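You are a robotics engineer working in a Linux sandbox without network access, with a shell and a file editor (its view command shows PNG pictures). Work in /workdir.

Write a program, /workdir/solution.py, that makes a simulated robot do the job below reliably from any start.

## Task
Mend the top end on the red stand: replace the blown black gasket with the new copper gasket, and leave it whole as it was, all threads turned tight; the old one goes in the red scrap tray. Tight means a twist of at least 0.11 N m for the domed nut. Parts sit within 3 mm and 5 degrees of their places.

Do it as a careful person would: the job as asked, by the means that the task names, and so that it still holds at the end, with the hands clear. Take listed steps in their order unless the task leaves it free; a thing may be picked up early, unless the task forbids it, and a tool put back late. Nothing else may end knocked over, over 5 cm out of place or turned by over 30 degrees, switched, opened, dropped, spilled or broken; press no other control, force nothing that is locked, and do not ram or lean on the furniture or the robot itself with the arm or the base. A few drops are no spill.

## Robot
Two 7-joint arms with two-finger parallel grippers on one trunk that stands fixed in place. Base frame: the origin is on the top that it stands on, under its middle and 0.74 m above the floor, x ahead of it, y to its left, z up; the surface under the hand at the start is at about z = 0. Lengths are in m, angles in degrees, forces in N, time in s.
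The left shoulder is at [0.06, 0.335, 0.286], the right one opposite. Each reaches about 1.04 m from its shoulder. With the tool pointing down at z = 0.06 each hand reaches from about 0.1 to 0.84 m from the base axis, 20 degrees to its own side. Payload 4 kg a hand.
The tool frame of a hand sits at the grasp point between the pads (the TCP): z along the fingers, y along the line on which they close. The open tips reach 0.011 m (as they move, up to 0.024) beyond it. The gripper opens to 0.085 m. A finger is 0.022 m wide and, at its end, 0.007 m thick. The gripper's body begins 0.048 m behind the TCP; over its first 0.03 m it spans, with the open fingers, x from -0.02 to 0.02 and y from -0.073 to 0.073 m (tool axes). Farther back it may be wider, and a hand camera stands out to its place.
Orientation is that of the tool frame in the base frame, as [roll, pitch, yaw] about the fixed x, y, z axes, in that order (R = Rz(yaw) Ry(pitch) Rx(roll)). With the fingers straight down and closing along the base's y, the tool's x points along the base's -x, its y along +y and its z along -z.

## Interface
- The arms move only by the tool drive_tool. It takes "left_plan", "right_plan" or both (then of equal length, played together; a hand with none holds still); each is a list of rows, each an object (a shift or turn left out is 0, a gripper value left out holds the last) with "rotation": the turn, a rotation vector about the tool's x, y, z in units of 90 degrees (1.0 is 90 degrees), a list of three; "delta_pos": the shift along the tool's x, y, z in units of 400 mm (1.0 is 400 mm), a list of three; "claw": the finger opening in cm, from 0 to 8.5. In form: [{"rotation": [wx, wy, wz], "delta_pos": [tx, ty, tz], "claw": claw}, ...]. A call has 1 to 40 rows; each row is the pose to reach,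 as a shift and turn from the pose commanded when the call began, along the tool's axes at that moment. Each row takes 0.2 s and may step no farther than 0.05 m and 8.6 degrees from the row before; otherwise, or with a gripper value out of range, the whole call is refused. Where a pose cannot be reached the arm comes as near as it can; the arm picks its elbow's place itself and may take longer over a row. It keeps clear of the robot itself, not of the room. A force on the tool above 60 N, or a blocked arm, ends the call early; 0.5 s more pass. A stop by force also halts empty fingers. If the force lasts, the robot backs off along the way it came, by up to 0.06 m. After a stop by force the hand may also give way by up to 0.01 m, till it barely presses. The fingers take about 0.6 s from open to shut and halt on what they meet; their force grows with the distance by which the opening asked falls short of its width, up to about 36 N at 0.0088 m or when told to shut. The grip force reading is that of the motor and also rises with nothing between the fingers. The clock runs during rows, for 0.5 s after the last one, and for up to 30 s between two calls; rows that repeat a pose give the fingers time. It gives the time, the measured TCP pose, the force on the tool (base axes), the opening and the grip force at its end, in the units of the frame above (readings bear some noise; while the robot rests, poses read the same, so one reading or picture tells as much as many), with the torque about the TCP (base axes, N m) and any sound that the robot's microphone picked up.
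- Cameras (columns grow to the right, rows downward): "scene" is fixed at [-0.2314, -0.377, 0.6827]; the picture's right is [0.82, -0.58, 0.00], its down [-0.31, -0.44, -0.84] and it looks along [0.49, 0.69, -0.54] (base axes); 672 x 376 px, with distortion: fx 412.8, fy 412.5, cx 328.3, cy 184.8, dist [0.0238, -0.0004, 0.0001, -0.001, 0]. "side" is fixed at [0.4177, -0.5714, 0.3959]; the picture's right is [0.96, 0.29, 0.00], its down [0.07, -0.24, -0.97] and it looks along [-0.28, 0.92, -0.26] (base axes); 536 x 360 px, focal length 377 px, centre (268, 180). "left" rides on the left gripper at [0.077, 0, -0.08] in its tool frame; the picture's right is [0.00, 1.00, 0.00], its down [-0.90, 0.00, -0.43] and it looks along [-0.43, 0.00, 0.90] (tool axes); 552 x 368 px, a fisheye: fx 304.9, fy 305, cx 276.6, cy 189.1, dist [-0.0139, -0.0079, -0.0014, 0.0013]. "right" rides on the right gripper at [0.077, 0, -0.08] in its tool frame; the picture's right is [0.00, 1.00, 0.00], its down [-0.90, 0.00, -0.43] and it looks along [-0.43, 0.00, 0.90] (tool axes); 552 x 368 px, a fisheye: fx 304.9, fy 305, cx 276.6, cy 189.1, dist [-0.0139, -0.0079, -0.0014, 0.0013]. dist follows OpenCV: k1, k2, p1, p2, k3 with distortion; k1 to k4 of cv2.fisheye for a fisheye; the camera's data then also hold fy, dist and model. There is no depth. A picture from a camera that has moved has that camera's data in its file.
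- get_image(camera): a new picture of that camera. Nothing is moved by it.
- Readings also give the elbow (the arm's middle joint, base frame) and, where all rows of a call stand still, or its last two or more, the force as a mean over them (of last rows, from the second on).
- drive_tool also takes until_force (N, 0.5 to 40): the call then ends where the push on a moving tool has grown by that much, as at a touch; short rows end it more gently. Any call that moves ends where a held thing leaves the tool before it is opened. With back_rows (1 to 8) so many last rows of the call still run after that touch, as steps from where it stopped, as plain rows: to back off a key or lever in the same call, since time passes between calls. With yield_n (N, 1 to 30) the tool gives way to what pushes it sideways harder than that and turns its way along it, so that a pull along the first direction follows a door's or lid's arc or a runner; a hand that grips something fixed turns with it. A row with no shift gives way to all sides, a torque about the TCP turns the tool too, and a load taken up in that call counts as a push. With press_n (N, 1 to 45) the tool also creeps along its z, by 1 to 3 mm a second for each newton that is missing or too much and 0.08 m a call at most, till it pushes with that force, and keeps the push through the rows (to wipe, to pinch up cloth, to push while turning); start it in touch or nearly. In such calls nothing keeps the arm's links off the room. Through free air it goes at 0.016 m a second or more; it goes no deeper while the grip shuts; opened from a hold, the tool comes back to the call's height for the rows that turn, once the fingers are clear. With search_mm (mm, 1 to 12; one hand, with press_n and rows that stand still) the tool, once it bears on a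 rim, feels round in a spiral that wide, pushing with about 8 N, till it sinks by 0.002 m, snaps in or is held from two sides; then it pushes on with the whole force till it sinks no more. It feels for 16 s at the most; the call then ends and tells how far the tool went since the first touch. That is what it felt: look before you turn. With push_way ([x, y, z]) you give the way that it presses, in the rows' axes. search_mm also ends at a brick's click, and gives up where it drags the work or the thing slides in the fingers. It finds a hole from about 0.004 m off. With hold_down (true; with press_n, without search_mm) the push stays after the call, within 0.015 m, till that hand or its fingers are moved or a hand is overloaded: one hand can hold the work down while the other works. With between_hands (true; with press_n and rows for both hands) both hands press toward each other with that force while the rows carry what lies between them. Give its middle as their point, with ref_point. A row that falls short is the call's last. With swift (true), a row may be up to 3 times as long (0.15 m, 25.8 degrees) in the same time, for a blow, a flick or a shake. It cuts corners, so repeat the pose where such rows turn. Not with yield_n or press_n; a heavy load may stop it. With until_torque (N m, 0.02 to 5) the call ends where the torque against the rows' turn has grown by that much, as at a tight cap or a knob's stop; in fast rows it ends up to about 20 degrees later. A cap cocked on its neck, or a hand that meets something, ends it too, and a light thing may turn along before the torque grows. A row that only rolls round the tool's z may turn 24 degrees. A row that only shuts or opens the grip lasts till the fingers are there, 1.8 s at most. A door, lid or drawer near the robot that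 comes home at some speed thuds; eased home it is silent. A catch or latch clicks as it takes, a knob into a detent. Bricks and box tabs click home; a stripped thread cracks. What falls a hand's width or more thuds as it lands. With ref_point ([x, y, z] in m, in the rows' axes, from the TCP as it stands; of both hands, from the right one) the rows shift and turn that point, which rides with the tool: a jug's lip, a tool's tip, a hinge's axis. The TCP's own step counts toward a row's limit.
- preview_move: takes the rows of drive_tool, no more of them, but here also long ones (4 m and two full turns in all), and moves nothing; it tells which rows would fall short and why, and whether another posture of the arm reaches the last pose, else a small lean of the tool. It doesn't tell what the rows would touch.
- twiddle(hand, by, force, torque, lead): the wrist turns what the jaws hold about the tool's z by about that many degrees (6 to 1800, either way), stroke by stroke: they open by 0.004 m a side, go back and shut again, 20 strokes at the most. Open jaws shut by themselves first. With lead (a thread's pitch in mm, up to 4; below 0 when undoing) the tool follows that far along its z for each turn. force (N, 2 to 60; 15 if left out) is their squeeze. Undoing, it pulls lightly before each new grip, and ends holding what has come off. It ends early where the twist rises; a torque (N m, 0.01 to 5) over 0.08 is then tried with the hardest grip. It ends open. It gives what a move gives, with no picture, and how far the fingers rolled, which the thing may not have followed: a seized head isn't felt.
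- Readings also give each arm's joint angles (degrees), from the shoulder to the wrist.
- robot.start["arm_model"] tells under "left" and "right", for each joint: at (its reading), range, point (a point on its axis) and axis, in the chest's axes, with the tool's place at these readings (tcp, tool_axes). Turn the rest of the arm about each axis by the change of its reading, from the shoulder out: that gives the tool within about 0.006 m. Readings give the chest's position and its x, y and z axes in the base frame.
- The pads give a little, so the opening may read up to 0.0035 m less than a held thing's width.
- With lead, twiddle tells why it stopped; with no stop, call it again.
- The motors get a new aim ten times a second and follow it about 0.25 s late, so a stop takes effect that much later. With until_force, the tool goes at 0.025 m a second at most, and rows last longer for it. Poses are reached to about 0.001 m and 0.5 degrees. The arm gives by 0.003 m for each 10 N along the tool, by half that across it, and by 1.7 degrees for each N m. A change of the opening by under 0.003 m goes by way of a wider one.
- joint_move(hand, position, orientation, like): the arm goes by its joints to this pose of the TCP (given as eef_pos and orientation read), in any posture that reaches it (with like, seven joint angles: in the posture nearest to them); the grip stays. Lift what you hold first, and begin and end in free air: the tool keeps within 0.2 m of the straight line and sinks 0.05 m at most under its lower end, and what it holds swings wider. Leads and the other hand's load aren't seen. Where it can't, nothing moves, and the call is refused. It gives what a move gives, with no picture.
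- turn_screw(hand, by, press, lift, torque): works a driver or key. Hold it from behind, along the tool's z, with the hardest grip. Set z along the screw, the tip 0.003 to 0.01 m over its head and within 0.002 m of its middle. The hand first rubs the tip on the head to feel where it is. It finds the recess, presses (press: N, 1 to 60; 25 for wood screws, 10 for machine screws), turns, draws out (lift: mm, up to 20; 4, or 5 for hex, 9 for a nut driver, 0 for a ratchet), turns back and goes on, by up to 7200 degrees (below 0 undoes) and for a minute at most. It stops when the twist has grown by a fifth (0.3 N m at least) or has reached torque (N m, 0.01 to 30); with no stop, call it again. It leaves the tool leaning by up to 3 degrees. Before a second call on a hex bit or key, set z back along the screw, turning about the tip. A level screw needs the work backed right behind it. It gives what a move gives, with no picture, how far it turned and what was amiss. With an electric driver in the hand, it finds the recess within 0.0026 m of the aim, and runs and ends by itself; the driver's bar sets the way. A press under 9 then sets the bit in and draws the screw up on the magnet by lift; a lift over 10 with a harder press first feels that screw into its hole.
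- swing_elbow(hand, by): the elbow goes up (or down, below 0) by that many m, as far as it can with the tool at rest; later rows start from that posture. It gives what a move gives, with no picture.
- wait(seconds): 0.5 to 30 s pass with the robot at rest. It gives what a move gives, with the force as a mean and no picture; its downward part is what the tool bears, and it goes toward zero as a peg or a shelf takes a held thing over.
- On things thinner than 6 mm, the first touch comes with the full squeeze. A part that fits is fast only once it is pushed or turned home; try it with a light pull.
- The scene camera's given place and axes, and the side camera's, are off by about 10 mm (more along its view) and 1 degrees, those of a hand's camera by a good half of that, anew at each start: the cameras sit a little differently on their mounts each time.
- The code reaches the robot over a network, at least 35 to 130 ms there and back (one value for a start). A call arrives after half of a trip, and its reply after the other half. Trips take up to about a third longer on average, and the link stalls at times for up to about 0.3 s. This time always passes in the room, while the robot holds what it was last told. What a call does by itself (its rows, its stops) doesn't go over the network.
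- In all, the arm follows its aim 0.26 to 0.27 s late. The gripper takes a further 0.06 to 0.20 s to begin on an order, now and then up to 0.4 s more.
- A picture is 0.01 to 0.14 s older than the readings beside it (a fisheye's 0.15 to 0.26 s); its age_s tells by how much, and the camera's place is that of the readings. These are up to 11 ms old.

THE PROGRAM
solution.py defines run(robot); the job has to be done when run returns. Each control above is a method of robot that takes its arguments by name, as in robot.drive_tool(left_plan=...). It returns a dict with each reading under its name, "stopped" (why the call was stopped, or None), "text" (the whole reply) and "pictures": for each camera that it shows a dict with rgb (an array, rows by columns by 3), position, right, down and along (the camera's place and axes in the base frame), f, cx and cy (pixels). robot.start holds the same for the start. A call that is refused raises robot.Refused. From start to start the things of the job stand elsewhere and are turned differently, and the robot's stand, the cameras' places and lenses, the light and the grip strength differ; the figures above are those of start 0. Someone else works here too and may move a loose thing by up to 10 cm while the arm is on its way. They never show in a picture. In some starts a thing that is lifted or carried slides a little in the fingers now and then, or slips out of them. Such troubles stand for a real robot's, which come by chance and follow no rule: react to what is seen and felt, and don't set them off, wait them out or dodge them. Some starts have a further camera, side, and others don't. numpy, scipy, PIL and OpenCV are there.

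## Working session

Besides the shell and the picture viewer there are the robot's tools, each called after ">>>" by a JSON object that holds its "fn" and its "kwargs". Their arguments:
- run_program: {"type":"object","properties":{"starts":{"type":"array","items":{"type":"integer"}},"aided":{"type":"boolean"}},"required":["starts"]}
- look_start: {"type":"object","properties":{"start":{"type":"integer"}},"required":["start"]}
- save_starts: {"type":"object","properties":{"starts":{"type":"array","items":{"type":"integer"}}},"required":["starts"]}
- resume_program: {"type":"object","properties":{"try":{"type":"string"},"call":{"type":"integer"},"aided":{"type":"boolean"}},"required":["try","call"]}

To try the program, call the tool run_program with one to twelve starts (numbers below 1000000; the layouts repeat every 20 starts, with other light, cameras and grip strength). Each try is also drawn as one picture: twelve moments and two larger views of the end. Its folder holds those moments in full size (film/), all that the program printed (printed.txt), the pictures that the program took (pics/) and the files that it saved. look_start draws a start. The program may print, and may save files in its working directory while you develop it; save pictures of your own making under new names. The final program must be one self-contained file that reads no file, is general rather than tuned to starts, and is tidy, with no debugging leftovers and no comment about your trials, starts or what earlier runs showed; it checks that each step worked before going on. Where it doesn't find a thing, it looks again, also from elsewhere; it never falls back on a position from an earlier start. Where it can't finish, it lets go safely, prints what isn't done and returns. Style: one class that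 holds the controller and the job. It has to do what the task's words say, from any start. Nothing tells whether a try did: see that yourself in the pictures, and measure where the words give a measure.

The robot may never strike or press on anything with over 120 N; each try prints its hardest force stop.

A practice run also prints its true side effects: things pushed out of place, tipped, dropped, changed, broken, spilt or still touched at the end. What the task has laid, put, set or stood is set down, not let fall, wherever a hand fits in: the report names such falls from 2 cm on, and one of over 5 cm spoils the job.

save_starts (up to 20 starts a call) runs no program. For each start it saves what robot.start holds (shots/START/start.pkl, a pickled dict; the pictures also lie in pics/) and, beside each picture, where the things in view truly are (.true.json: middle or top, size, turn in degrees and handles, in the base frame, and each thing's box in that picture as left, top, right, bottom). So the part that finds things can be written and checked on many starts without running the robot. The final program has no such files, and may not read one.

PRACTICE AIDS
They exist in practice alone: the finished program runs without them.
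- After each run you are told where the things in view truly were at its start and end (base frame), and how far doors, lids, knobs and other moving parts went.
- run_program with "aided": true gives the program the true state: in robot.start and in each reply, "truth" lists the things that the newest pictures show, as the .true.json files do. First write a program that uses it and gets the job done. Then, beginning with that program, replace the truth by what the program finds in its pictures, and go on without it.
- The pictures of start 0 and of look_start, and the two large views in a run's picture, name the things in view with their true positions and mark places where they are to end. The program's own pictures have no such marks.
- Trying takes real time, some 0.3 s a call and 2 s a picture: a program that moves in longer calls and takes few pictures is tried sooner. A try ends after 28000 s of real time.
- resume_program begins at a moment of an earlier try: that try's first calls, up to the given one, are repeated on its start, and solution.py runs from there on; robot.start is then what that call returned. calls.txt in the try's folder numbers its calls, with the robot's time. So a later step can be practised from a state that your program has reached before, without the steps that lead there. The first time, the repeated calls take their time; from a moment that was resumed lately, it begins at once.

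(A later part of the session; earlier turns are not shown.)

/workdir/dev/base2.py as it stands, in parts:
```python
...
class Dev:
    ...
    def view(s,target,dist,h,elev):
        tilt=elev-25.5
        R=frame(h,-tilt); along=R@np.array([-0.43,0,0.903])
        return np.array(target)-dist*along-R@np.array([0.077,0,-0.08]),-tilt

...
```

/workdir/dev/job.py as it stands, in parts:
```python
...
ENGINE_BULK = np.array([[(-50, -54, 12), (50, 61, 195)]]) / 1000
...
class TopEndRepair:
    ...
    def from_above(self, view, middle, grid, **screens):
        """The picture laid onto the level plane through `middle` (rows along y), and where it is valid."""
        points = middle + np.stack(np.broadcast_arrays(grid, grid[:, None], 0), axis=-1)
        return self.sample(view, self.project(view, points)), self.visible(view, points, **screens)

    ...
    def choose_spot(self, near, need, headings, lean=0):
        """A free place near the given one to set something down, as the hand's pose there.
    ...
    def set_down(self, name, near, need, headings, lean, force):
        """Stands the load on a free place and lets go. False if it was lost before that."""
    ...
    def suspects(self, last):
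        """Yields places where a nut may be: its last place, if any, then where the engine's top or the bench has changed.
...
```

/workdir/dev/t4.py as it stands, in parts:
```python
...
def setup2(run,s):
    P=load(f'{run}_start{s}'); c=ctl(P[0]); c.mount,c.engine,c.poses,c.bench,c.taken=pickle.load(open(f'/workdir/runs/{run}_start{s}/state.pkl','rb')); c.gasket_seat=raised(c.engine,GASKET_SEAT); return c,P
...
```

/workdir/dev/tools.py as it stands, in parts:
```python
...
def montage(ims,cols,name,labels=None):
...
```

>>> {"fn": "run_program", "kwargs": {"starts": [100,103,105,106,107,108,111,112,116,117], "aided": true}}

```text
start 100: the program ran to its end; ended at 1532 s after 1022 calls; force stops 0; side effects: none; picture: runs/021_start100/film.png
truly, at the start (base frame, m): new copper gasket middle [0.328, 0.023, 0.021], turned -78.0 degrees; finned cylinder head middle [0.184, 0.208, 0.129], turned -90.0 degrees; camshaft middle [0.185, 0.215, 0.151], turned -90.0 degrees; rocker carrier middle [0.185, 0.205, 0.162], turned -90.0 degrees; domed nut middle [0.161, 0.234, 0.182], turned -90.0 degrees; domed nut middle [0.209, 0.234, 0.182], turned -90.0 degrees; domed nut middle [0.161, 0.176, 0.182], turned -90.0 degrees; domed nut middle [0.209, 0.176, 0.182], turned -90.0 degrees; blown black gasket middle [0.185, 0.195, 0.097], turned -90.0 degrees; scrap tray top [0.172, 0.015, 0.004], turned -90.0 degrees; top end leaflet middle [0.511, 0.147, 0.133], turned -94.0 degrees; wooden gasket rest middle [0.325, 0.038, 0.01], turned -78.0 degrees; steel parts pan middle [0.315, 0.38, 0.008], turned -90.0 degrees; folded grey shorts middle [0.342, 0.711, 0.024], turned 1.0 degrees; ramp plate middle [0.35, -0.15, 0.007], turned -90.0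 degrees; folded grey shorts middle [0.356, 0.704, 0.008], turned -1.0 degrees
truly, at the end (base frame, m): new copper gasket middle [0.341, 0.009, 0.021], turned -82.0 degrees; finned cylinder head middle [0.184, 0.209, 0.129], turned -90.0 degrees; camshaft middle [0.185, 0.215, 0.151], turned -90.0 degrees; rocker carrier middle [0.185, 0.205, 0.162], turned -90.0 degrees; domed nut middle [0.161, 0.234, 0.182], turned -90.0 degrees; domed nut middle [0.209, 0.234, 0.182], turned -90.0 degrees; domed nut middle [0.161, 0.176, 0.182], turned -90.0 degrees; domed nut middle [0.391, 0.297, 0.009], turned -37.0 degrees; blown black gasket middle [0.185, 0.195, 0.097], turned -90.0 degrees; scrap tray top [0.17, 0.015, 0.004], turned -89.0 degrees; red scrap tray middle [0.17, 0.015, 0.012], turned -89.0 degrees; wooden gasket rest middle [0.339, 0.029, 0.01], turned -82.0 degrees; top end leaflet middle [0.511, 0.147, 0.133], turned -94.0 degrees; steel parts pan middle [0.315, 0.38, 0.008], turned -90.0 degrees; beige shorts middle [0.038, 0.711, 0.028], its own corners (two of the hem, then the upper outer ends) [[-0.037, 0.703, 0.001], [0.053, 0.804, 0.002], [0.003, 0.761, 0.023], [0.137, 0.75, 0.001]], the middle of its top edge [0.099, 0.765, 0.017], 20% lying open; long steel sleeve middle [0.175, -0.155, 0.02], turned -90.0 degrees
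RuntimeError('nut 1 is nowhere to be seen')

start 103: the program ran to its end; ended at 795 s after 475 calls; force stops 0; side effects: none; picture: runs/021_start103/film.png
truly, at the start (base frame, m): new copper gasket middle [0.423, 0.019, 0.021], turned -80.0 degrees; finned cylinder head middle [0.284, 0.109, 0.129], turned -90.0 degrees; camshaft middle [0.285, 0.115, 0.151], turned -90.0 degrees; rocker carrier middle [0.285, 0.105, 0.162], turned -90.0 degrees; domed nut middle [0.261, 0.134, 0.182], turned -90.0 degrees; domed nut middle [0.309, 0.134, 0.182], turned -90.0 degrees; domed nut middle [0.261, 0.076, 0.182], turned -90.0 degrees; domed nut middle [0.309, 0.076, 0.182], turned -90.0 degrees; blown black gasket middle [0.285, 0.095, 0.097], turned -90.0 degrees; scrap tray top [0.272, -0.085, 0.004], turned -90.0 degrees; red scrap tray middle [0.272, -0.085, 0.012], turned -90.0 degrees; wooden gasket rest middle [0.421, 0.034, 0.01], turned -80.0 degrees; top end leaflet middle [0.61, 0.065, 0.133], turned -86.0 degrees; long steel sleeve middle [0.275, -0.255, 0.02], turned -90.0 degrees; steel parts pan middle [0.415, 0.28, 0.008], turned -90.0 degrees; black starter ratchet middle [0.35, -0.25, 0.005], turned -90.0 degrees
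truly, at the end (base frame, m): new copper gasket middle [0.425, 0.02, 0.021], turned -80.0 degrees; finned cylinder head middle [0.284, 0.109, 0.129], turned -90.0 degrees; camshaft middle [0.285, 0.115, 0.151], turned -90.0 degrees; rocker carrier middle [0.285, 0.105, 0.162], turned -90.0 degrees; domed nut middle [0.261, 0.134, 0.182], turned -90.0 degrees; domed nut middle [0.309, 0.134, 0.182], turned -90.0 degrees; domed nut middle [0.261, 0.076, 0.182], turned -90.0 degrees; domed nut middle [0.369, 0.011, 0.009], turned -2.0 degrees; blown black gasket middle [0.285, 0.095, 0.097], turned -90.0 degrees; scrap tray top [0.272, -0.085, 0.004], turned -90.0 degrees; wooden gasket rest middle [0.423, 0.035, 0.01], turned -80.0 degrees; red scrap tray middle [0.272, -0.085, 0.012], turned -90.0 degrees; top end leaflet middle [0.61, 0.065, 0.133], turned -86.0 degrees; steel parts pan middle [0.415, 0.28, 0.008], turned -90.0 degrees; beige shorts middle [0.137, 0.611, 0.028], its own corners (two of the hem, then the upper outer ends) [[0.063, 0.603, 0.001], [0.153, 0.704, 0.002], [0.103, 0.661, 0.023], [0.237, 0.65, 0.001]], the middle of its top edge [0.199, 0.665, 0.017], 20% lying open; long steel sleeve middle [0.275, -0.255, 0.02], turned -90.0 degrees
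RuntimeError('nut 1 is nowhere to be seen')

start 105: the program ran to its end; ended at 887 s after 582 calls; force stops 0; side effects: none; picture: runs/021_start105/film.png
truly, at the start (base frame, m): new copper gasket middle [0.326, 0.077, 0.021], turned -89.0 degrees; finned cylinder head middle [0.184, 0.209, 0.129], turned -90.0 degrees; camshaft middle [0.185, 0.215, 0.151], turned -90.0 degrees; rocker carrier middle [0.185, 0.205, 0.162], turned -90.0 degrees; domed nut middle [0.161, 0.234, 0.182], turned -90.0 degrees; domed nut middle [0.209, 0.234, 0.182], turned -90.0 degrees; domed nut middle [0.161, 0.176, 0.182], turned -90.0 degrees; domed nut middle [0.209, 0.176, 0.182], turned -90.0 degrees; blown black gasket middle [0.185, 0.195, 0.097], turned -90.0 degrees; scrap tray top [0.172, 0.015, 0.004], turned -90.0 degrees; wooden gasket rest middle [0.325, 0.092, 0.01], turned -89.0 degrees; top end leaflet middle [0.513, 0.25, 0.133], turned -86.0 degrees; red scrap tray middle [0.172, 0.015, 0.012], turned -90.0 degrees; steel parts pan middle [0.315, 0.38, 0.008], turned -90.0 degrees; ramp plate middle [0.35, -0.15, 0.007], turned -90.0 degrees; black starter ratchet middle [0.25, -0.15, 0.005], turned -90.0 degrees
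truly, at the end (base frame, m): new copper gasket middle [0.329, 0.092, 0.021], turned -80.0 degrees; finned cylinder head middle [0.184, 0.209, 0.129], turned -90.0 degrees; camshaft middle [0.185, 0.215, 0.151], turned -90.0 degrees; rocker carrier middle [0.185, 0.205, 0.162], turned -90.0 degrees; domed nut middle [0.161, 0.234, 0.182], turned -90.0 degrees; domed nut middle [0.209, 0.234, 0.182], turned -90.0 degrees; domed nut middle [0.161, 0.176, 0.182], turned -90.0 degrees; domed nut middle [0.408, 0.006, 0.009], turned 75.0 degrees; blown black gasket middle [0.185, 0.195, 0.097], turned -90.0 degrees; scrap tray top [0.171, 0.006, 0.004], turned -92.0 degrees; wooden gasket rest middle [0.326, 0.09, 0.01], turned -88.0 degrees; ramp plate middle [0.35, -0.15, 0.007], turned -90.0 degrees; black starter ratchet middle [0.25, -0.15, 0.005], turned -90.0 degrees; red scrap tray middle [0.171, 0.006, 0.012], turned -92.0 degrees; top end leaflet middle [0.514, 0.25, 0.133], turned -86.0 degrees; roller sheave middle [0.34, -0.265, 0.022], turned -90.0 degrees
all recovered

start 106: the program ran to its end; ended at 564 s after 317 calls; force stops 0; side effects: none; picture: runs/021_start106/film.png
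truly, at the start (base frame, m): new copper gasket middle [0.318, 0.024, 0.021], turned -97.0 degrees; finned cylinder head middle [0.184, 0.158, 0.129], turned -90.0 degrees; camshaft middle [0.185, 0.165, 0.151], turned -90.0 degrees; rocker carrier middle [0.185, 0.155, 0.162], turned -90.0 degrees; domed nut middle [0.161, 0.184, 0.182], turned -90.0 degrees; domed nut middle [0.209, 0.184, 0.182], turned -90.0 degrees; domed nut middle [0.161, 0.126, 0.182], turned -90.0 degrees; domed nut middle [0.209, 0.126, 0.182], turned -90.0 degrees; blown black gasket middle [0.185, 0.145, 0.097], turned -90.0 degrees; scrap tray top [0.172, -0.035, 0.004], turned -90.0 degrees; top end leaflet middle [0.496, 0.204, 0.133], turned -94.0 degrees; wooden gasket rest middle [0.32, 0.04, 0.01], turned -97.0 degrees; steel parts pan middle [0.315, 0.33, 0.008], turned -90.0 degrees; folded grey shorts middle [0.342, 0.661, 0.024], turned 1.0 degrees; red scrap tray middle [0.172, -0.035, 0.012], turned -90.0 degrees
truly, at the end (base frame, m): new copper gasket middle [0.318, 0.024, 0.021], turned -97.0 degrees; finned cylinder head middle [0.184, 0.159, 0.129], turned -90.0 degrees; camshaft middle [0.185, 0.165, 0.151], turned -90.0 degrees; rocker carrier middle [0.185, 0.155, 0.162], turned -90.0 degrees; domed nut middle [0.161, 0.184, 0.182], turned -90.0 degrees; domed nut middle [0.209, 0.184, 0.182], turned -90.0 degrees; domed nut middle [0.161, 0.126, 0.182], turned -90.0 degrees; domed nut middle [0.385, 0.138, 0.007], turned -107.0 degrees; blown black gasket middle [0.185, 0.145, 0.097], turned -90.0 degrees; scrap tray top [0.172, -0.035, 0.004], turned -90.0 degrees; wooden gasket rest middle [0.32, 0.04, 0.01], turned -97.0 degrees; red scrap tray middle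 [0.172, -0.035, 0.012], turned -90.0 degrees; top end leaflet middle [0.498, 0.204, 0.133], turned -94.0 degrees; steel parts pan middle [0.315, 0.33, 0.008], turned -90.0 degrees; beige shorts middle [0.038, 0.661, 0.028], its own corners (two of the hem, then the upper outer ends) [[-0.037, 0.653, 0.001], [0.053, 0.754, 0.002], [0.003, 0.711, 0.023], [0.137, 0.7, 0.001]], the middle of its top edge [0.099, 0.715, 0.017], 20% lying open; long steel sleeve middle [0.175, -0.205, 0.02], turned -90.0 degrees
RuntimeError('nut 1 is nowhere to be seen')

start 107: the program ran to its end; ended at 247 s after 129 calls; force stops 0; side effects: none; picture: runs/021_start107/film.png
truly, at the start (base frame, m): new copper gasket middle [0.412, 0.085, 0.021], turned -90.0 degrees; finned cylinder head middle [0.284, 0.208, 0.129], turned -90.0 degrees; camshaft middle [0.285, 0.215, 0.151], turned -90.0 degrees; rocker carrier middle [0.285, 0.205, 0.162], turned -90.0 degrees; domed nut middle [0.261, 0.234, 0.182], turned -90.0 degrees; domed nut middle [0.309, 0.234, 0.182], turned -90.0 degrees; domed nut middle [0.261, 0.176, 0.182], turned -90.0 degrees; domed nut middle [0.309, 0.176, 0.182], turned -90.0 degrees; blown black gasket middle [0.285, 0.195, 0.097], turned -90.0 degrees; scrap tray top [0.272, 0.015, 0.004], turned -90.0 degrees; wooden gasket rest middle [0.412, 0.1, 0.01], turned -90.0 degrees; red scrap tray middle [0.272, 0.015, 0.012], turned -90.0 degrees; top end leaflet middle [0.585, 0.192, 0.133], turned -91.0 degrees; long steel sleeve middle [0.275, -0.155, 0.02], turned -90.0 degrees; black starter ratchet middle [0.35, -0.15, 0.005], turned -90.0 degrees
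truly, at the end (base frame, m): new copper gasket middle [0.412, 0.085, 0.021], turned -90.0 degrees; finned cylinder head middle [0.284, 0.208, 0.129], turned -90.0 degrees; camshaft middle [0.285, 0.215, 0.151], turned -90.0 degrees; rocker carrier middle [0.285, 0.205, 0.162], turned -90.0 degrees; domed nut middle [0.261, 0.234, 0.182], turned -90.0 degrees; domed nut middle [0.309, 0.234, 0.182], turned -90.0 degrees; domed nut middle [0.261, 0.176, 0.182], turned -90.0 degrees; domed nut middle [0.406, 0.128, 0.029], turned -117.0 degrees; blown black gasket middle [0.285, 0.195, 0.097], turned -90.0 degrees; scrap tray top [0.272, 0.015, 0.004], turned -90.0 degrees; wooden gasket rest middle [0.412, 0.1, 0.01], turned -90.0 degrees; red scrap tray middle [0.272, 0.015, 0.012], turned -90.0 degrees; top end leaflet middle [0.585, 0.192, 0.133], turned -91.0 degrees; steel parts pan middle [0.415, 0.38, 0.008], turned -90.0 degrees; beige shorts middle [0.138, 0.711, 0.028], its own corners (two of the hem, then the upper outer ends) [[0.063, 0.703, 0.001], [0.153, 0.804, 0.002], [0.103, 0.761, 0.023], [0.237, 0.75, 0.001]], the middle of its top edge [0.199, 0.765, 0.017], 20% lying open; long steel sleeve middle [0.275, -0.155, 0.02], turned -90.0 degrees
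RuntimeError('nut 1 is nowhere to be seen')

start 108: the program ran to its end; ended at 293 s after 142 calls; force stops 0; side effects: none; picture: runs/021_start108/film.png
truly, at the start (base frame, m): new copper gasket middle [0.315, 0.127, 0.021], turned -95.0 degrees; finned cylinder head middle [0.184, 0.259, 0.129], turned -90.0 degrees; camshaft middle [0.185, 0.265, 0.151], turned -90.0 degrees; rocker carrier middle [0.185, 0.255, 0.162], turned -90.0 degrees; domed nut middle [0.161, 0.284, 0.182], turned -90.0 degrees; domed nut middle [0.209, 0.284, 0.182], turned -90.0 degrees; domed nut middle [0.161, 0.226, 0.182], turned -90.0 degrees; domed nut middle [0.209, 0.226, 0.182], turned -90.0 degrees; blown black gasket middle [0.185, 0.245, 0.097], turned -90.0 degrees; scrap tray top [0.172, 0.065, 0.004], turned -90.0 degrees; wooden gasket rest middle [0.317, 0.142, 0.01], turned -95.0 degrees; top end leaflet middle [0.498, 0.257, 0.133], turned -89.0 degrees; ramp plate middle [0.35, -0.1, 0.007], turned -90.0 degrees; steel parts pan middle [0.315, 0.43, 0.008], turned -90.0 degrees; black starter ratchet middle [0.25, -0.1, 0.005], turned -90.0 degrees; red scrap tray middle [0.172, 0.065, 0.012], turned -90.0 degrees
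truly, at the end (base frame, m): new copper gasket middle [0.315, 0.127, 0.021], turned -95.0 degrees; finned cylinder head middle [0.184, 0.259, 0.129], turned -90.0 degrees; camshaft middle [0.185, 0.265, 0.151], turned -90.0 degrees; rocker carrier middle [0.185, 0.255, 0.162], turned -90.0 degrees; domed nut middle [0.161, 0.284, 0.182], turned -90.0 degrees; domed nut middle [0.209, 0.284, 0.182], turned -90.0 degrees; domed nut middle [0.161, 0.226, 0.182], turned -90.0 degrees; domed nut middle [0.203, 0.163, 0.007], turned -29.0 degrees; blown black gasket middle [0.185, 0.245, 0.097], turned -90.0 degrees; scrap tray top [0.172, 0.065, 0.004], turned -90.0 degrees; wooden gasket rest middle [0.317, 0.142, 0.01], turned -95.0 degrees; red scrap tray middle [0.172, 0.065, 0.012], turned -90.0 degrees; top end leaflet middle [0.498, 0.257, 0.133], turned -89.0 degrees; steel parts pan middle [0.315, 0.43, 0.008], turned -90.0 degrees; beige shorts middle [0.037, 0.761, 0.028], its own corners (two of the hem, then the upper outer ends) [[-0.037, 0.753, 0.001], [0.053, 0.854, 0.002], [0.003, 0.811, 0.023], [0.137, 0.8, 0.001]], the middle of its top edge [0.099, 0.815, 0.017], 20% lying open; long steel sleeve middle [0.175, -0.105, 0.02], turned -90.0 degrees
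RuntimeError('nut 1 is nowhere to be seen')

start 111: the program ran to its end; ended at 261 s after 130 calls; force stops 0; side effects: none; picture: runs/021_start111/film.png
truly, at the start (base frame, m): new copper gasket middle [0.415, -0.05, 0.021], turned -100.0 degrees; finned cylinder head middle [0.284, 0.159, 0.129], turned -90.0 degrees; camshaft middle [0.285, 0.165, 0.151], turned -90.0 degrees; rocker carrier middle [0.285, 0.155, 0.162], turned -90.0 degrees; domed nut middle [0.261, 0.184, 0.182], turned -90.0 degrees; domed nut middle [0.309, 0.184, 0.182], turned -90.0 degrees; domed nut middle [0.261, 0.126, 0.182], turned -90.0 degrees; domed nut middle [0.309, 0.126, 0.182], turned -90.0 degrees; blown black gasket middle [0.285, 0.145, 0.097], turned -90.0 degrees; scrap tray top [0.272, -0.035, 0.004], turned -90.0 degrees; top end leaflet middle [0.587, 0.115, 0.133], turned -90.0 degrees; wooden gasket rest middle [0.418, -0.035, 0.01], turned -100.0 degrees; ramp plate middle [0.45, -0.2, 0.007], turned -90.0 degrees; black starter ratchet middle [0.35, -0.2, 0.005], turned -90.0 degrees; red scrap tray middle [0.272, -0.035, 0.012], turned -90.0 degrees
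truly, at the end (base frame, m): new copper gasket middle [0.415, -0.05, 0.021], turned -100.0 degrees; finned cylinder head middle [0.284, 0.159, 0.129], turned -90.0 degrees; camshaft middle [0.285, 0.165, 0.151], turned -90.0 degrees; rocker carrier middle [0.285, 0.155, 0.162], turned -90.0 degrees; domed nut middle [0.261, 0.184, 0.182], turned -90.0 degrees; domed nut middle [0.309, 0.184, 0.182], turned -90.0 degrees; domed nut middle [0.261, 0.126, 0.182], turned -90.0 degrees; domed nut middle [0.469, 0.077, 0.009], turned -79.0 degrees; blown black gasket middle [0.285, 0.145, 0.097], turned -90.0 degrees; scrap tray top [0.272, -0.035, 0.004], turned -90.0 degrees; top end leaflet middle [0.587, 0.115, 0.133], turned -90.0 degrees; wooden gasket rest middle [0.418, -0.035, 0.01], turned -100.0 degrees; red scrap tray middle [0.272, -0.035, 0.012], turned -90.0 degrees; steel parts pan middle [0.415, 0.33, 0.008], turned -90.0 degrees; beige shorts middle [0.137, 0.661, 0.028], its own corners (two of the hem, then the upper outer ends) [[0.063, 0.653, 0.001], [0.153, 0.754, 0.002], [0.103, 0.711, 0.023], [0.237, 0.7, 0.001]], the middle of its top edge [0.199, 0.715, 0.017], 20% lying open; ramp plate middle [0.45, -0.2, 0.007], turned -90.0 degrees
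RuntimeError('every place that looked free is in use')

start 112: the program ran to its end; ended at 320 s after 171 calls; force stops 0; side effects: none; picture: runs/021_start112/film.png
truly, at the start (base frame, m): new copper gasket middle [0.32, -0.058, 0.021], turned -105.0 degrees; finned cylinder head middle [0.184, 0.108, 0.129], turned -90.0 degrees; camshaft middle [0.185, 0.115, 0.151], turned -90.0 degrees; rocker carrier middle [0.185, 0.105, 0.162], turned -90.0 degrees; domed nut middle [0.161, 0.134, 0.182], turned -90.0 degrees; domed nut middle [0.209, 0.134, 0.182], turned -90.0 degrees; domed nut middle [0.161, 0.076, 0.182], turned -90.0 degrees; domed nut middle [0.209, 0.076, 0.182], turned -90.0 degrees; blown black gasket middle [0.185, 0.095, 0.097], turned -90.0 degrees; scrap tray top [0.172, -0.085, 0.004], turned -90.0 degrees; top end leaflet middle [0.515, 0.119, 0.133], turned -89.0 degrees; steel parts pan middle [0.315, 0.28, 0.008], turned -90.0 degrees; folded grey shorts middle [0.342, 0.611, 0.024], turned 1.0 degrees; wooden gasket rest middle [0.324, -0.043, 0.01], turned -105.0 degrees
truly, at the end (base frame, m): new copper gasket middle [0.32, -0.058, 0.021], turned -105.0 degrees; finned cylinder head middle [0.184, 0.109, 0.129], turned -90.0 degrees; camshaft middle [0.185, 0.115, 0.151], turned -90.0 degrees; rocker carrier middle [0.185, 0.105, 0.162], turned -90.0 degrees; domed nut middle [0.161, 0.134, 0.182], turned -90.0 degrees; domed nut middle [0.209, 0.134, 0.182], turned -90.0 degrees; domed nut middle [0.161, 0.076, 0.182], turned -90.0 degrees; domed nut middle [0.084, 0.136, 0.009], turned 1.0 degrees; blown black gasket middle [0.185, 0.095, 0.097], turned -90.0 degrees; scrap tray top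 [0.172, -0.085, 0.004], turned -90.0 degrees; red scrap tray middle [0.172, -0.085, 0.012], turned -90.0 degrees; steel parts pan middle [0.315, 0.28, 0.008], turned -90.0 degrees; beige shorts middle [0.038, 0.611, 0.028], its own corners (two of the hem, then the upper outer ends) [[-0.037, 0.603, 0.001], [0.053, 0.704, 0.002], [0.003, 0.661, 0.023], [0.137, 0.65, 0.001]], the middle of its top edge [0.099, 0.665, 0.017], 20% lying open; wooden gasket rest middle [0.324, -0.043, 0.01], turned -105.0 degrees
RuntimeError('the arm fell short of its aim')

start 116: the program ran to its end; ended at 467 s after 261 calls; force stops 0; side effects: none; picture: runs/021_start116/film.png
truly, at the start (base frame, m): new copper gasket middle [0.346, 0.028, 0.021], turned -92.0 degrees; finned cylinder head middle [0.234, 0.208, 0.129], turned -90.0 degrees; camshaft middle [0.235, 0.215, 0.151], turned -90.0 degrees; rocker carrier middle [0.235, 0.205, 0.162], turned -90.0 degrees; domed nut middle [0.211, 0.234, 0.182], turned -90.0 degrees; domed nut middle [0.259, 0.234, 0.182], turned -90.0 degrees; domed nut middle [0.211, 0.176, 0.182], turned -90.0 degrees; domed nut middle [0.259, 0.176, 0.182], turned -90.0 degrees; blown black gasket middle [0.235, 0.195, 0.097], turned -90.0 degrees; scrap tray top [0.222, 0.015, 0.004], turned -90.0 degrees; top end leaflet middle [0.529, 0.251, 0.133], turned -91.0 degrees; wooden gasket rest middle [0.347, 0.043, 0.01], turned -92.0 degrees; ramp plate middle [0.4, -0.15, 0.007], turned -90.0 degrees; red scrap tray middle [0.222, 0.015, 0.012], turned -90.0 degrees; black starter ratchet middle [0.3, -0.15, 0.005], turned -90.0 degrees
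truly, at the end (base frame, m): new copper gasket middle [0.346, 0.028, 0.021], turned -92.0 degrees; finned cylinder head middle [0.234, 0.209, 0.129], turned -90.0 degrees; camshaft middle [0.235, 0.215, 0.151], turned -90.0 degrees; rocker carrier middle [0.235, 0.205, 0.162], turned -90.0 degrees; domed nut middle [0.211, 0.234, 0.182], turned -90.0 degrees; domed nut middle [0.259, 0.234, 0.182], turned -90.0 degrees; domed nut middle [0.211, 0.176, 0.182], turned -90.0 degrees; domed nut middle [0.302, 0.116, 0.007], turned -129.0 degrees; blown black gasket middle [0.235, 0.195, 0.097], turned -90.0 degrees; scrap tray top [0.222, 0.014, 0.004], turned -90.0 degrees; wooden gasket rest middle [0.347, 0.043, 0.01], turned -92.0 degrees; red scrap tray middle [0.222, 0.014, 0.012], turned -90.0 degrees; top end leaflet middle [0.529, 0.251, 0.133], turned -91.0 degrees; steel parts pan middle [0.365, 0.38, 0.008], turned -90.0 degrees; beige shorts middle [0.088, 0.711, 0.028], its own corners (two of the hem, then the upper outer ends) [[0.013, 0.703, 0.001], [0.103, 0.804, 0.002], [0.053, 0.761, 0.023], [0.187, 0.75, 0.001]], the middle of its top edge [0.149, 0.765, 0.017], 20% lying open; long steel sleeve middle [0.225, -0.155, 0.02], turned -90.0 degrees
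RuntimeError('nut 1 is nowhere to be seen')

start 117: the program ran to its end; ended at 961 s after 677 calls; force stops 0; side effects: none; picture: runs/021_start117/film.png
truly, at the start (base frame, m): new copper gasket middle [0.306, -0.109, 0.021], turned -101.0 degrees; finned cylinder head middle [0.184, 0.109, 0.129], turned -90.0 degrees; camshaft middle [0.185, 0.115, 0.151], turned -90.0 degrees; rocker carrier middle [0.185, 0.105, 0.162], turned -90.0 degrees; domed nut middle [0.161, 0.134, 0.182], turned -90.0 degrees; domed nut middle [0.209, 0.134, 0.182], turned -90.0 degrees; domed nut middle [0.161, 0.076, 0.182], turned -90.0 degrees; domed nut middle [0.209, 0.076, 0.182], turned -90.0 degrees; blown black gasket middle [0.185, 0.095, 0.097], turned -90.0 degrees; scrap tray top [0.172, -0.085, 0.004], turned -90.0 degrees; top end leaflet middle [0.496, 0.034, 0.133], turned -87.0 degrees; wooden gasket rest middle [0.309, -0.094, 0.01], turned -101.0 degrees; steel parts pan middle [0.315, 0.28, 0.008], turned -90.0 degrees
truly, at the end (base frame, m): new copper gasket middle [0.306, -0.109, 0.021], turned -101.0 degrees; finned cylinder head middle [0.184, 0.109, 0.129], turned -90.0 degrees; camshaft middle [0.185, 0.115, 0.151], turned -90.0 degrees; rocker carrier middle [0.185, 0.105, 0.162], turned -90.0 degrees; domed nut middle [0.161, 0.134, 0.182], turned -90.0 degrees; domed nut middle [0.209, 0.134, 0.182], turned -90.0 degrees; domed nut middle [0.161, 0.076, 0.182], turned -90.0 degrees; domed nut middle [0.196, 0.083, 0.182], turned -150.0 degrees; blown black gasket middle [0.185, 0.095, 0.097], turned -90.0 degrees; scrap tray top [0.171, -0.086, 0.004], turned -90.0 degrees; red scrap tray middle [0.171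, -0.086, 0.012], turned -90.0 degrees; wooden gasket rest middle [0.309, -0.094, 0.01], turned -101.0 degrees; top end leaflet middle [0.496, 0.034, 0.133], turned -87.0 degrees; steel parts pan middle [0.315, 0.28, 0.008], turned -90.0 degrees; beige shorts middle [0.037, 0.611, 0.028], its own corners (two of the hem, then the upper outer ends) [[-0.037, 0.603, 0.001], [0.053, 0.704, 0.002], [0.003, 0.661, 0.023], [0.137, 0.65, 0.001]], the middle of its top edge [0.099, 0.665, 0.017], 20% lying open; long steel sleeve middle [0.175, -0.255, 0.02], turned -90.0 degrees
RuntimeError('nut 1 is nowhere to be seen')
```

```bash
cd /workdir; cat > dev/ns.sh <<'EOF'
#!/bin/bash
# ns.sh run start : short story of the nut handling
grep -v preview /workdir/runs/$1_start$2/log.txt | sed -E 's/ +J\[[^]]*\]//; s/stopped in row ([0-9]+) \(right hand\): the (.{14}).*/r\1 \2/' | awk '/^DROP/{f=1} /^FAIL/{print; f=0} f' | grep -E '^(  = (see_nut|pinch|set_down|choose|take_from|hover.*False)|DROP|FAIL|TRUTH|   PIC.*suspects)|left the|grip<(pinch|fetch)' | sed -E "s/F\[.*\] o/o/; s/^ +=? ?//; s/PIC [0-9]+ suspects.*/OVER/; s/\.0+([],) ])/\1/g; s/see_nut\((\[[^]]*\]).*\) ->/see \1/; s/choose_spot.*->/spot/; s/set_down.*->/set/; s/^#[0-9]+ [0-9.]+ //; s/ g[0-9.]+ *$//" | uniq | cut -c1-100
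EOF
chmod +x dev/ns.sh; for s in 100 103 105 106 107 108 111 112 116 117; do echo "== $s"; grep -E '^(DROP|TRUTH|FAIL)' runs/021_start$s/log.txt | sed 's/TRUTH //' | tr -d '\n' | sed 's/DROP/\nDROP/g' | tr -d ' ' | cut -c1-200; echo; done
```

```text
== 100

DROP[33.0,-36.4,240.0]dropped[([0.28,0.107,0.007],99)]recovered[([0.261,0.105,0.009],0)]fetched[([0.299,0.12,0.009],0)]
DROP[40.1,-31.5,240.0]dropped[([0.391,0.297,0.009],0)]FAILRuntimeError('nut1isnowheretobeseen')

== 103

DROP[37.3,-20.7,240.0]dropped[([0.401,0.133,0.007],99)]recovered[([0.395,-0.123,0.009],0)]fetched[([0.396,-0.123,0.009],0)]
DROP[39.5,-41.1,240.0]dropped[([0.369,0.011,0.009],0)]FAILRuntimeError('nut1isnowheretobeseen')

== 105

DROP[52.7,-35.3,240.0]dropped[([0.405,0.172,0.007],99)]recovered[([0.408,-0.005,0.009],0)]fetched[([0.41,-0.005,0.009],1)]
DROP[40.2,-66.9,240.0]dropped[([0.089,0.134,0.007],99)]recovered[([0.415,-0.005,0.009],0)]fetched[([0.415,-0.005,0.009],0)]
DROP[35.0,8.3,240.0]dropped[([0.262,0.087,0.009],0)]recovered[([0.412,0.003,0.009],0)]fetched[([0.414,0.004,0.009],0)]
DROP[45.7,-27.1,240.0]dropped[([0.294,0.158,0.007],99)]recovered[([0.413,-0.009,0.009],0)]fetched[([0.415,-0.009,0.009],0)]

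== 106

DROP[58.7,-11.6,240.0]dropped[([0.381,0.141,0.007],99)]FAILRuntimeError('nut1isnowheretobeseen')

== 107

DROP[47.8,-43.5,240.0]dropped[([0.406,0.128,0.029],99)]FAILRuntimeError('nut1isnowheretobeseen')

== 108

DROP[4.0,-45.6,240.0]dropped[([0.203,0.163,0.007],99)]FAILRuntimeError('nut1isnowheretobeseen')

== 111

DROP[20.4,-28.7,240.0]dropped[([0.277,0.126,0.182],180)]FAILRuntimeError('everyplacethatlookedfreeisinuse')

== 112

DROP[14.8,-10.1,240.0]dropped[([0.218,0.09,0.182],131)]FAILRuntimeError('thearmfellshortofitsaim')

== 116

DROP[48.2,-38.8,240.0]dropped[([0.409,0.248,0.007],99)]recovered[([0.453,-0.038,0.009],0)]fetched[([0.452,-0.039,0.009],0)]
DROP[46.7,-65.4,240.0]dropped[([0.302,0.116,0.007],99)]FAILRuntimeError('nut1isnowheretobeseen')

== 117

DROP[24.8,-23.4,240.0]dropped[([0.208,0.088,0.181],98)]recovered[([0.28,-0.007,0.009],0)]fetched[([0.278,-0.008,0.009],0)]
DROP[34.6,-35.2,240.0]dropped[([0.285,0.004,0.007],99)]recovered[([0.365,0.017,0.009],0)]fetched[([0.365,0.017,0.009],0)]
DROP[-9.2,-40.2,240.0]dropped[([0.18,-0.122,0.013],0)]recovered[([0.28,-0.005,0.009],0)]fetched[([0.279,-0.005,0.009],0)]
DROP[13.3,-26.2,240.0]dropped[([0.197,0.078,0.182],0)]FAILRuntimeError('nut1isnowheretobeseen')
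```

```bash
cd /workdir; for s in 100 103 106 107 108 116; do echo "== $s"; dev/ns.sh 021 $s | tac | awk '{print} /^DROP/{exit}' | tac | head -34; done
```

```text
== 100
DROP [40.1,-31.5,240]
TRUTH dropped [([0.391, 0.297, 0.009], 0)]
take_from_stud(nut 1 0.181) -> False 
OVER
see [228.9,81.7,0] None 
see [106.9,86.7,0] [117,85,0]/[180,82,75] 
grip<pinch_nut n2 [117.1,84.8,48.7] h-0.4 o0.2
grip<pinch_nut n2 [117.1,84.8,48.7] h-0.4 o30.3
pinch_nut(([117,85,27.5] 0 0)) -> False 
OVER
see [228.9,84.7,0] None 
see [229.9,4.7,0] None 
see [107.9,85.7,0] None 
OVER
see [229.9,84.7,0] None 
see [107.9,85.7,0] None 
see [229.9,7.7,0] None 
see [107.9,5.7,0] None 
see [107.9,-30.3,0] None 
see [310.9,-28.3,0] [321.9,-11,0]/[180,82,105] 
see [321.9,-11,0] [322.6,-2.7,0]/[0,0,30] 
grip<pinch_nut n2 [318.4,-7.1,47.8] h-135.2 o0
grip<pinch_nut n2 [318.3,-7.1,47.7] h-135.2 o29.9
pinch_nut(([318.4,-6.9,27.5] 225 -20)) -> False 
OVER
see [229.9,83.7,0] None 
see [230.9,-11.3,0] None 
see [107.9,86.7,0] [116.9,84.4,0]/[180,82,75] 
grip<pinch_nut n2 [116.7,84.8,48.6] h-0.1 o0
grip<pinch_nut n2 [116.7,84.8,48.6] h-0.1 o29.9
pinch_nut(([116.9,84.4,27.5] 0 0)) -> False 
OVER
see [229.9,84.7,0] None 
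see [229.9,5.7,0] None 
== 103
DROP [39.5,-41.1,240]
TRUTH dropped [([0.369, 0.011, 0.009], 0)]
take_from_stud(nut 1 0.181) -> False 
OVER
see [365.6,3.4,0] [371,12.1,0]/[0,0,30] 
grip<pinch_nut n2 [367,8.4,44] h-134.9 o0.1
grip<pinch_nut n2 [367,8.4,44] h-134.9 o30.1
pinch_nut(([366.8,7.8,27.5] 225 -20)) -> False 
OVER
see [366.6,16.4,0] [370.1,12.4,0]/[0,0,30] 
grip<pinch_nut n2 [367.7,7.6,44.9] h-119.9 o0
grip<pinch_nut n2 [367.7,7.5,44.8] h-119.9 o29.9
pinch_nut(([367.1,7.2,27.5] -120 -20)) -> False 
OVER
see [365.6,13.4,0] [370,12,0]/[0,0,30] 
grip<pinch_nut n2 [366.5,6.9,44] h-119.9 o0
grip<pinch_nut n2 [366.5,6.9,43.9] h-119.9 o29.9
pinch_nut(([367,6.8,27.5] -120 -20)) -> False 
OVER
see [420.6,-28.6,0] [442.1,-30.7,0]/[-180,82,30] 
see [442.1,-30.7,0] [431.6,-27.1,0]/[0,0,0] 
see [453.6,-25.6,0] [446.4,-10.3,0]/[180,82,90] 
take_from_stud(nut 1 0.181) -> False 
FAIL RuntimeError('nut 1 is nowhere to be seen')
== 106
DROP [58.7,-11.6,240]
TRUTH dropped [([0.381, 0.141, 0.007], 99)]
take_from_stud(nut 1 0.181) -> False 
OVER
see [376.8,141.6,0] [382,141,0]/[180,82,180] 
grip<pinch_nut n2 [383.1,141.5,40.5] h150.3 o0
grip<pinch_nut n2 [382.4,140.6,39.7] h150.3 o29.9
pinch_nut(([382,141,27.5] 150 0)) -> False 
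OVER
see [379.8,145.6,0] [385.2,144,0]/[180,82,180] 
grip<pinch_nut n2 [385.5,143.7,41.1] h-164.9 o0
grip<pinch_nut n2 [385.5,143.4,40.7] h-164.9 o30
pinch_nut(([385.2,144,27.5] 195 0)) -> False 
OVER
see [380.8,143.6,0] [386.5,143.9,0]/[180,82,180] 
grip<pinch_nut n2 [381.4,146.6,43] h150.4 o0
grip<pinch_nut n2 [381.4,146.6,42.9] h150.4 o30
pinch_nut(([381.3,146.9,27.5] 150 -20)) -> False 
OVER
see [377.8,135.6,0] [384,134.4,0]/[180,82,180] 
grip<pinch_nut n2 [382.9,135.7,40.5] h149.8 o0.2
grip<pinch_nut n2 [382.9,135.8,40.6] h149.8 o30.1
pinch_nut(([384,134.4,27.5] 150 0)) -> False 
OVER
see [403.8,242.6,0] [416,239.5,0]/[0,0,0] 
see [416,239.5,0] [430.2,237.6,0]/[0,0,0] 
take_from_stud(nut 1 0.181) -> False 
FAIL RuntimeError('nut 1 is nowhere to be seen')
== 107
DROP [47.8,-43.5,240]
TRUTH dropped [([0.406, 0.128, 0.029], 99)]
take_from_stud(nut 1 0.181) -> False 
OVER
take_from_stud(nut 1 0.181) -> False 
FAIL RuntimeError('nut 1 is nowhere to be seen')
== 108
DROP [4,-45.6,240]
TRUTH dropped [([0.203, 0.163, 0.007], 99)]
take_from_stud(nut 1 0.181) -> False 
OVER
see [210.4,163.4,0] None 
see [197.4,162.4,0] None 
OVER
see [203.4,166.4,0] None 
take_from_stud(nut 1 0.181) -> False 
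FAIL RuntimeError('nut 1 is nowhere to be seen')
== 116
DROP [46.7,-65.4,240]
TRUTH dropped [([0.302, 0.116, 0.007], 99)]
take_from_stud(nut 1 0.181) -> False 
hover_over_nut(([281.3,133.4,27.5] -105 -20)) -> False 
OVER
see [266.1,95.6,0] [259.6,85.4,0]/[-180,82,-165] 
see [259.6,85.4,0] None 
take_from_stud(nut 1 0.181) -> False 
FAIL RuntimeError('nut 1 is nowhere to be seen')
```

```bash
cd /workdir; for s in 111 112 117; do echo "== $s"; dev/ns.sh 021 $s | tac | awk '{print} /^DROP/{exit}' | tac | head -30; done; grep -B7 -m1 RAISED runs/021_start112/log.txt | cut -c1-200
```

```text
== 111
DROP [20.4,-28.7,240]
TRUTH dropped [([0.277, 0.126, 0.182], 180)]
take_from_stud(nut 1 0.181) -> False 
OVER
see [277.4,128,173] [279.4,125.5,173]/[0,0,0] 
grip<pinch_nut n2 [278.7,125.3,209.2] h-180 o16.9
pinch_nut(([279.4,125.5,200.5] 180 0)) -> True 
spot ([381.4,53,27.5] 75 0) 
spot ([438.4,44,27.5] 75 0) 
spot ([180.4,86,27.5] 165 0) 
spot ([165.4,32,27.5] 0 0) 
spot ([471.4,77,27.5] 180 0) 
set_down RAISED RuntimeError('every place that looked free is in use')
FAIL RuntimeError('every place that looked free is in use')
== 112
DROP [14.8,-10.1,240]
TRUTH dropped [([0.218, 0.09, 0.182], 131)]
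take_from_stud(nut 1 0.181) -> False 
OVER
see [398,188.5,0] [405.2,178.5,0]/[180,82,60] 
see [405.2,178.5,0] [403.4,178.5,0]/[-180,82,45] 
grip<pinch_nut n2 [397,178.7,28.1] h179.8 o20.7
pinch_nut(([397.4,178.5,27.5] 180 -20)) -> True 
spot ([377.4,45.3,27.5] 105 -20) 
set True 
see [378.2,39.6,0] [378.8,33.4,0]/[180,82,-30] 
see [378.8,33.4,0] [379.7,32.9,0]/[180,82,-15] 
grip<pinch_nut n2 [378.9,33.2,25.2] h120.1 o20
pinch_nut(([379.7,32.9,27.5] 120 0)) -> True 
spot ([391,-137.5,27.5] -60 0) 
set True 
see [391,-137.4,0] [389.8,-134.4,0]/[180,82,165] 
see [389.8,-134.4,0] [388.3,-134.3,0]/[180,82,150] 
grip<pinch_nut n2 [396,-138.7,26.9] h-30.2 o16.9
pinch_nut(([396.1,-138.8,27.5] -30 -20)) -> True 
spot ([76.4,139.2,27.5] -30 50) 
set True 
FAIL RuntimeError('the arm fell short of its aim')
== 117
DROP [13.3,-26.2,240]
TRUTH dropped [([0.197, 0.078, 0.182], 0)]
take_from_stud(nut 1 0.181) -> False 
OVER
see [193.2,79.3,173] [195.3,77.7,173]/[0,0,30] 
grip<pinch_nut n2 [195,79.9,214.9] h-15 o0
grip<pinch_nut n2 [195.1,79.9,215] h-15 o29.8
pinch_nut(([195.3,77.7,200.5] -15 0)) -> False 
OVER
see [193.2,80.3,173] [196.4,77.9,173]/[0,0,0] 
grip<pinch_nut n2 [197,79.1,215.3] h165.1 o0.3 g20.2  STOP r2 held thing lef
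grip<pinch_nut n2 [197.1,79.1,215.2] h165.1 o30
pinch_nut(([196.4,77.9,200.5] 165 0)) -> False 
OVER
see [221.2,-4.7,0] [220.1,-20.6,0]/[180,82,90] 
see [220.1,-20.6,0] [219.9,-19.6,0]/[180,82,90] 
grip<pinch_nut n2 [220,-19.1,48.5] h-150.1 o0.2
grip<pinch_nut n2 [220,-19.1,48.5] h-150.1 o29.9
pinch_nut(([219.9,-19.6,27.5] 210 0)) -> False 
OVER
see [200.2,-4.7,0] None 
see [220.2,-4.7,0] [220.5,-20.2,0]/[180,82,90] 
see [220.5,-20.2,0] [227.4,-5.3,0]/[180,82,-105] 
take_from_stud(nut 1 0.181) -> False 
FAIL RuntimeError('nut 1 is nowhere to be seen')
#161 303.7 travel<set_down n1 [75.9,139.8,58.1] h-29.8 F[-0.1,0.2,0.2] M[0.01,0.01,0.01] o16.9 g35.8    J[101.6,66.1,-13.4,65.7,40.4,94.7,-155.6]
#162 304.5 settle<travel n1 [76.6,139.1,58.2] h-29.8 F[0.2,-1.2,0.8] M[0.02,0.0,0.02] o16.9 g35.4    J[101.5,66.0,-13.4,66.0,40.4,94.5,-155.7]
#163 305.3 settle<travel n1 [75.9,140.2,56.9] h-30.4 F[-0.3,0.6,-1.2] M[-0.02,0.0,-0.01] o16.9 g35.6    J[101.5,66.3,-13.3,65.2,40.1,94.9,-155.7]
#164 307.9 feel<set_down n12 [76.3,139.9,25.7] h-30.4 F[1.2,0.5,0.7] M[-0.02,-0.01,-0.02] o16.9 g35.9 {'until_force': 2.5} STOP stopped in row 10 (right hand): the force on the tool changed by as much
#165 309.1 grip<release n2 [76.3,139.9,25.6] h-30.4 F[0.5,-0.9,0.4] M[0.02,0.0,-0.03] o30.7 g0.0    J[101.9,69.4,-12.5,64.6,40.1,92.6,-156.7]
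  = set_down(nut 1 [279.9,-10.6,0.0] dict . 50 2.500) -> True 
#168 314.9 travel<still_stands n26 [91.2,136.2,93.7] h-30.7 F[3.7,-5.1,26.8] M[-0.44,-1.4,-0.19] o30.7 g0.0    J[73.0,38.7,-23.4,98.5,23.8,48.4,-138.8]
  = still_stands RAISED RuntimeError('the arm fell short of its aim')
```

```bash
cd /workdir/dev; cat > t24.py <<'EOF'
from t4 import *
ims=[];lab=[]
for s,n in ((100,(0.391,0.297)),(103,(0.369,0.011)),(106,(0.381,0.141)),(107,(0.406,0.128)),(108,(0.203,0.163)),(116,(0.302,0.116))):
    c,P=setup2('021',s); V=[view(c,p) for p in P if p['tag']=='suspects.look_from'][-6:]
    grid=np.arange(-300,301)*0.0013*1; grid=np.linspace(-0.33,0.33,440)
    L=[c.from_above(v,c.engine[0],grid,bulk=(c.engine,ENGINE_BULK)) for v in V]
    m=np.ma.median(np.ma.array([i for i,_ in L],mask=[np.dstack([~k]*3) for _,k in L]),axis=0).filled(0)
    im=np.ascontiguousarray((m*120).clip(0,255).astype(np.uint8))
    for kind,col in (('air',(255,0,255)),('ground',(0,255,0))):
        k=cv2.resize((c.bench[kind]>0).astype(np.uint8),(440,440),interpolation=cv2.INTER_NEAREST)
        cv2.drawContours(im,cv2.findContours(k,cv2.RETR_LIST,cv2.CHAIN_APPROX_NONE)[0],-1,col,1)
    cv2.circle(im,tuple(((np.array(n)-c.engine[0][:2]+0.33)/0.66*440).astype(int)),9,(255,255,0),1)
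    ims.append(im[::-1]); lab.append(s)
montage(ims,3,'a',lab)
EOF
python t24.py
```

```text
(no output)
```

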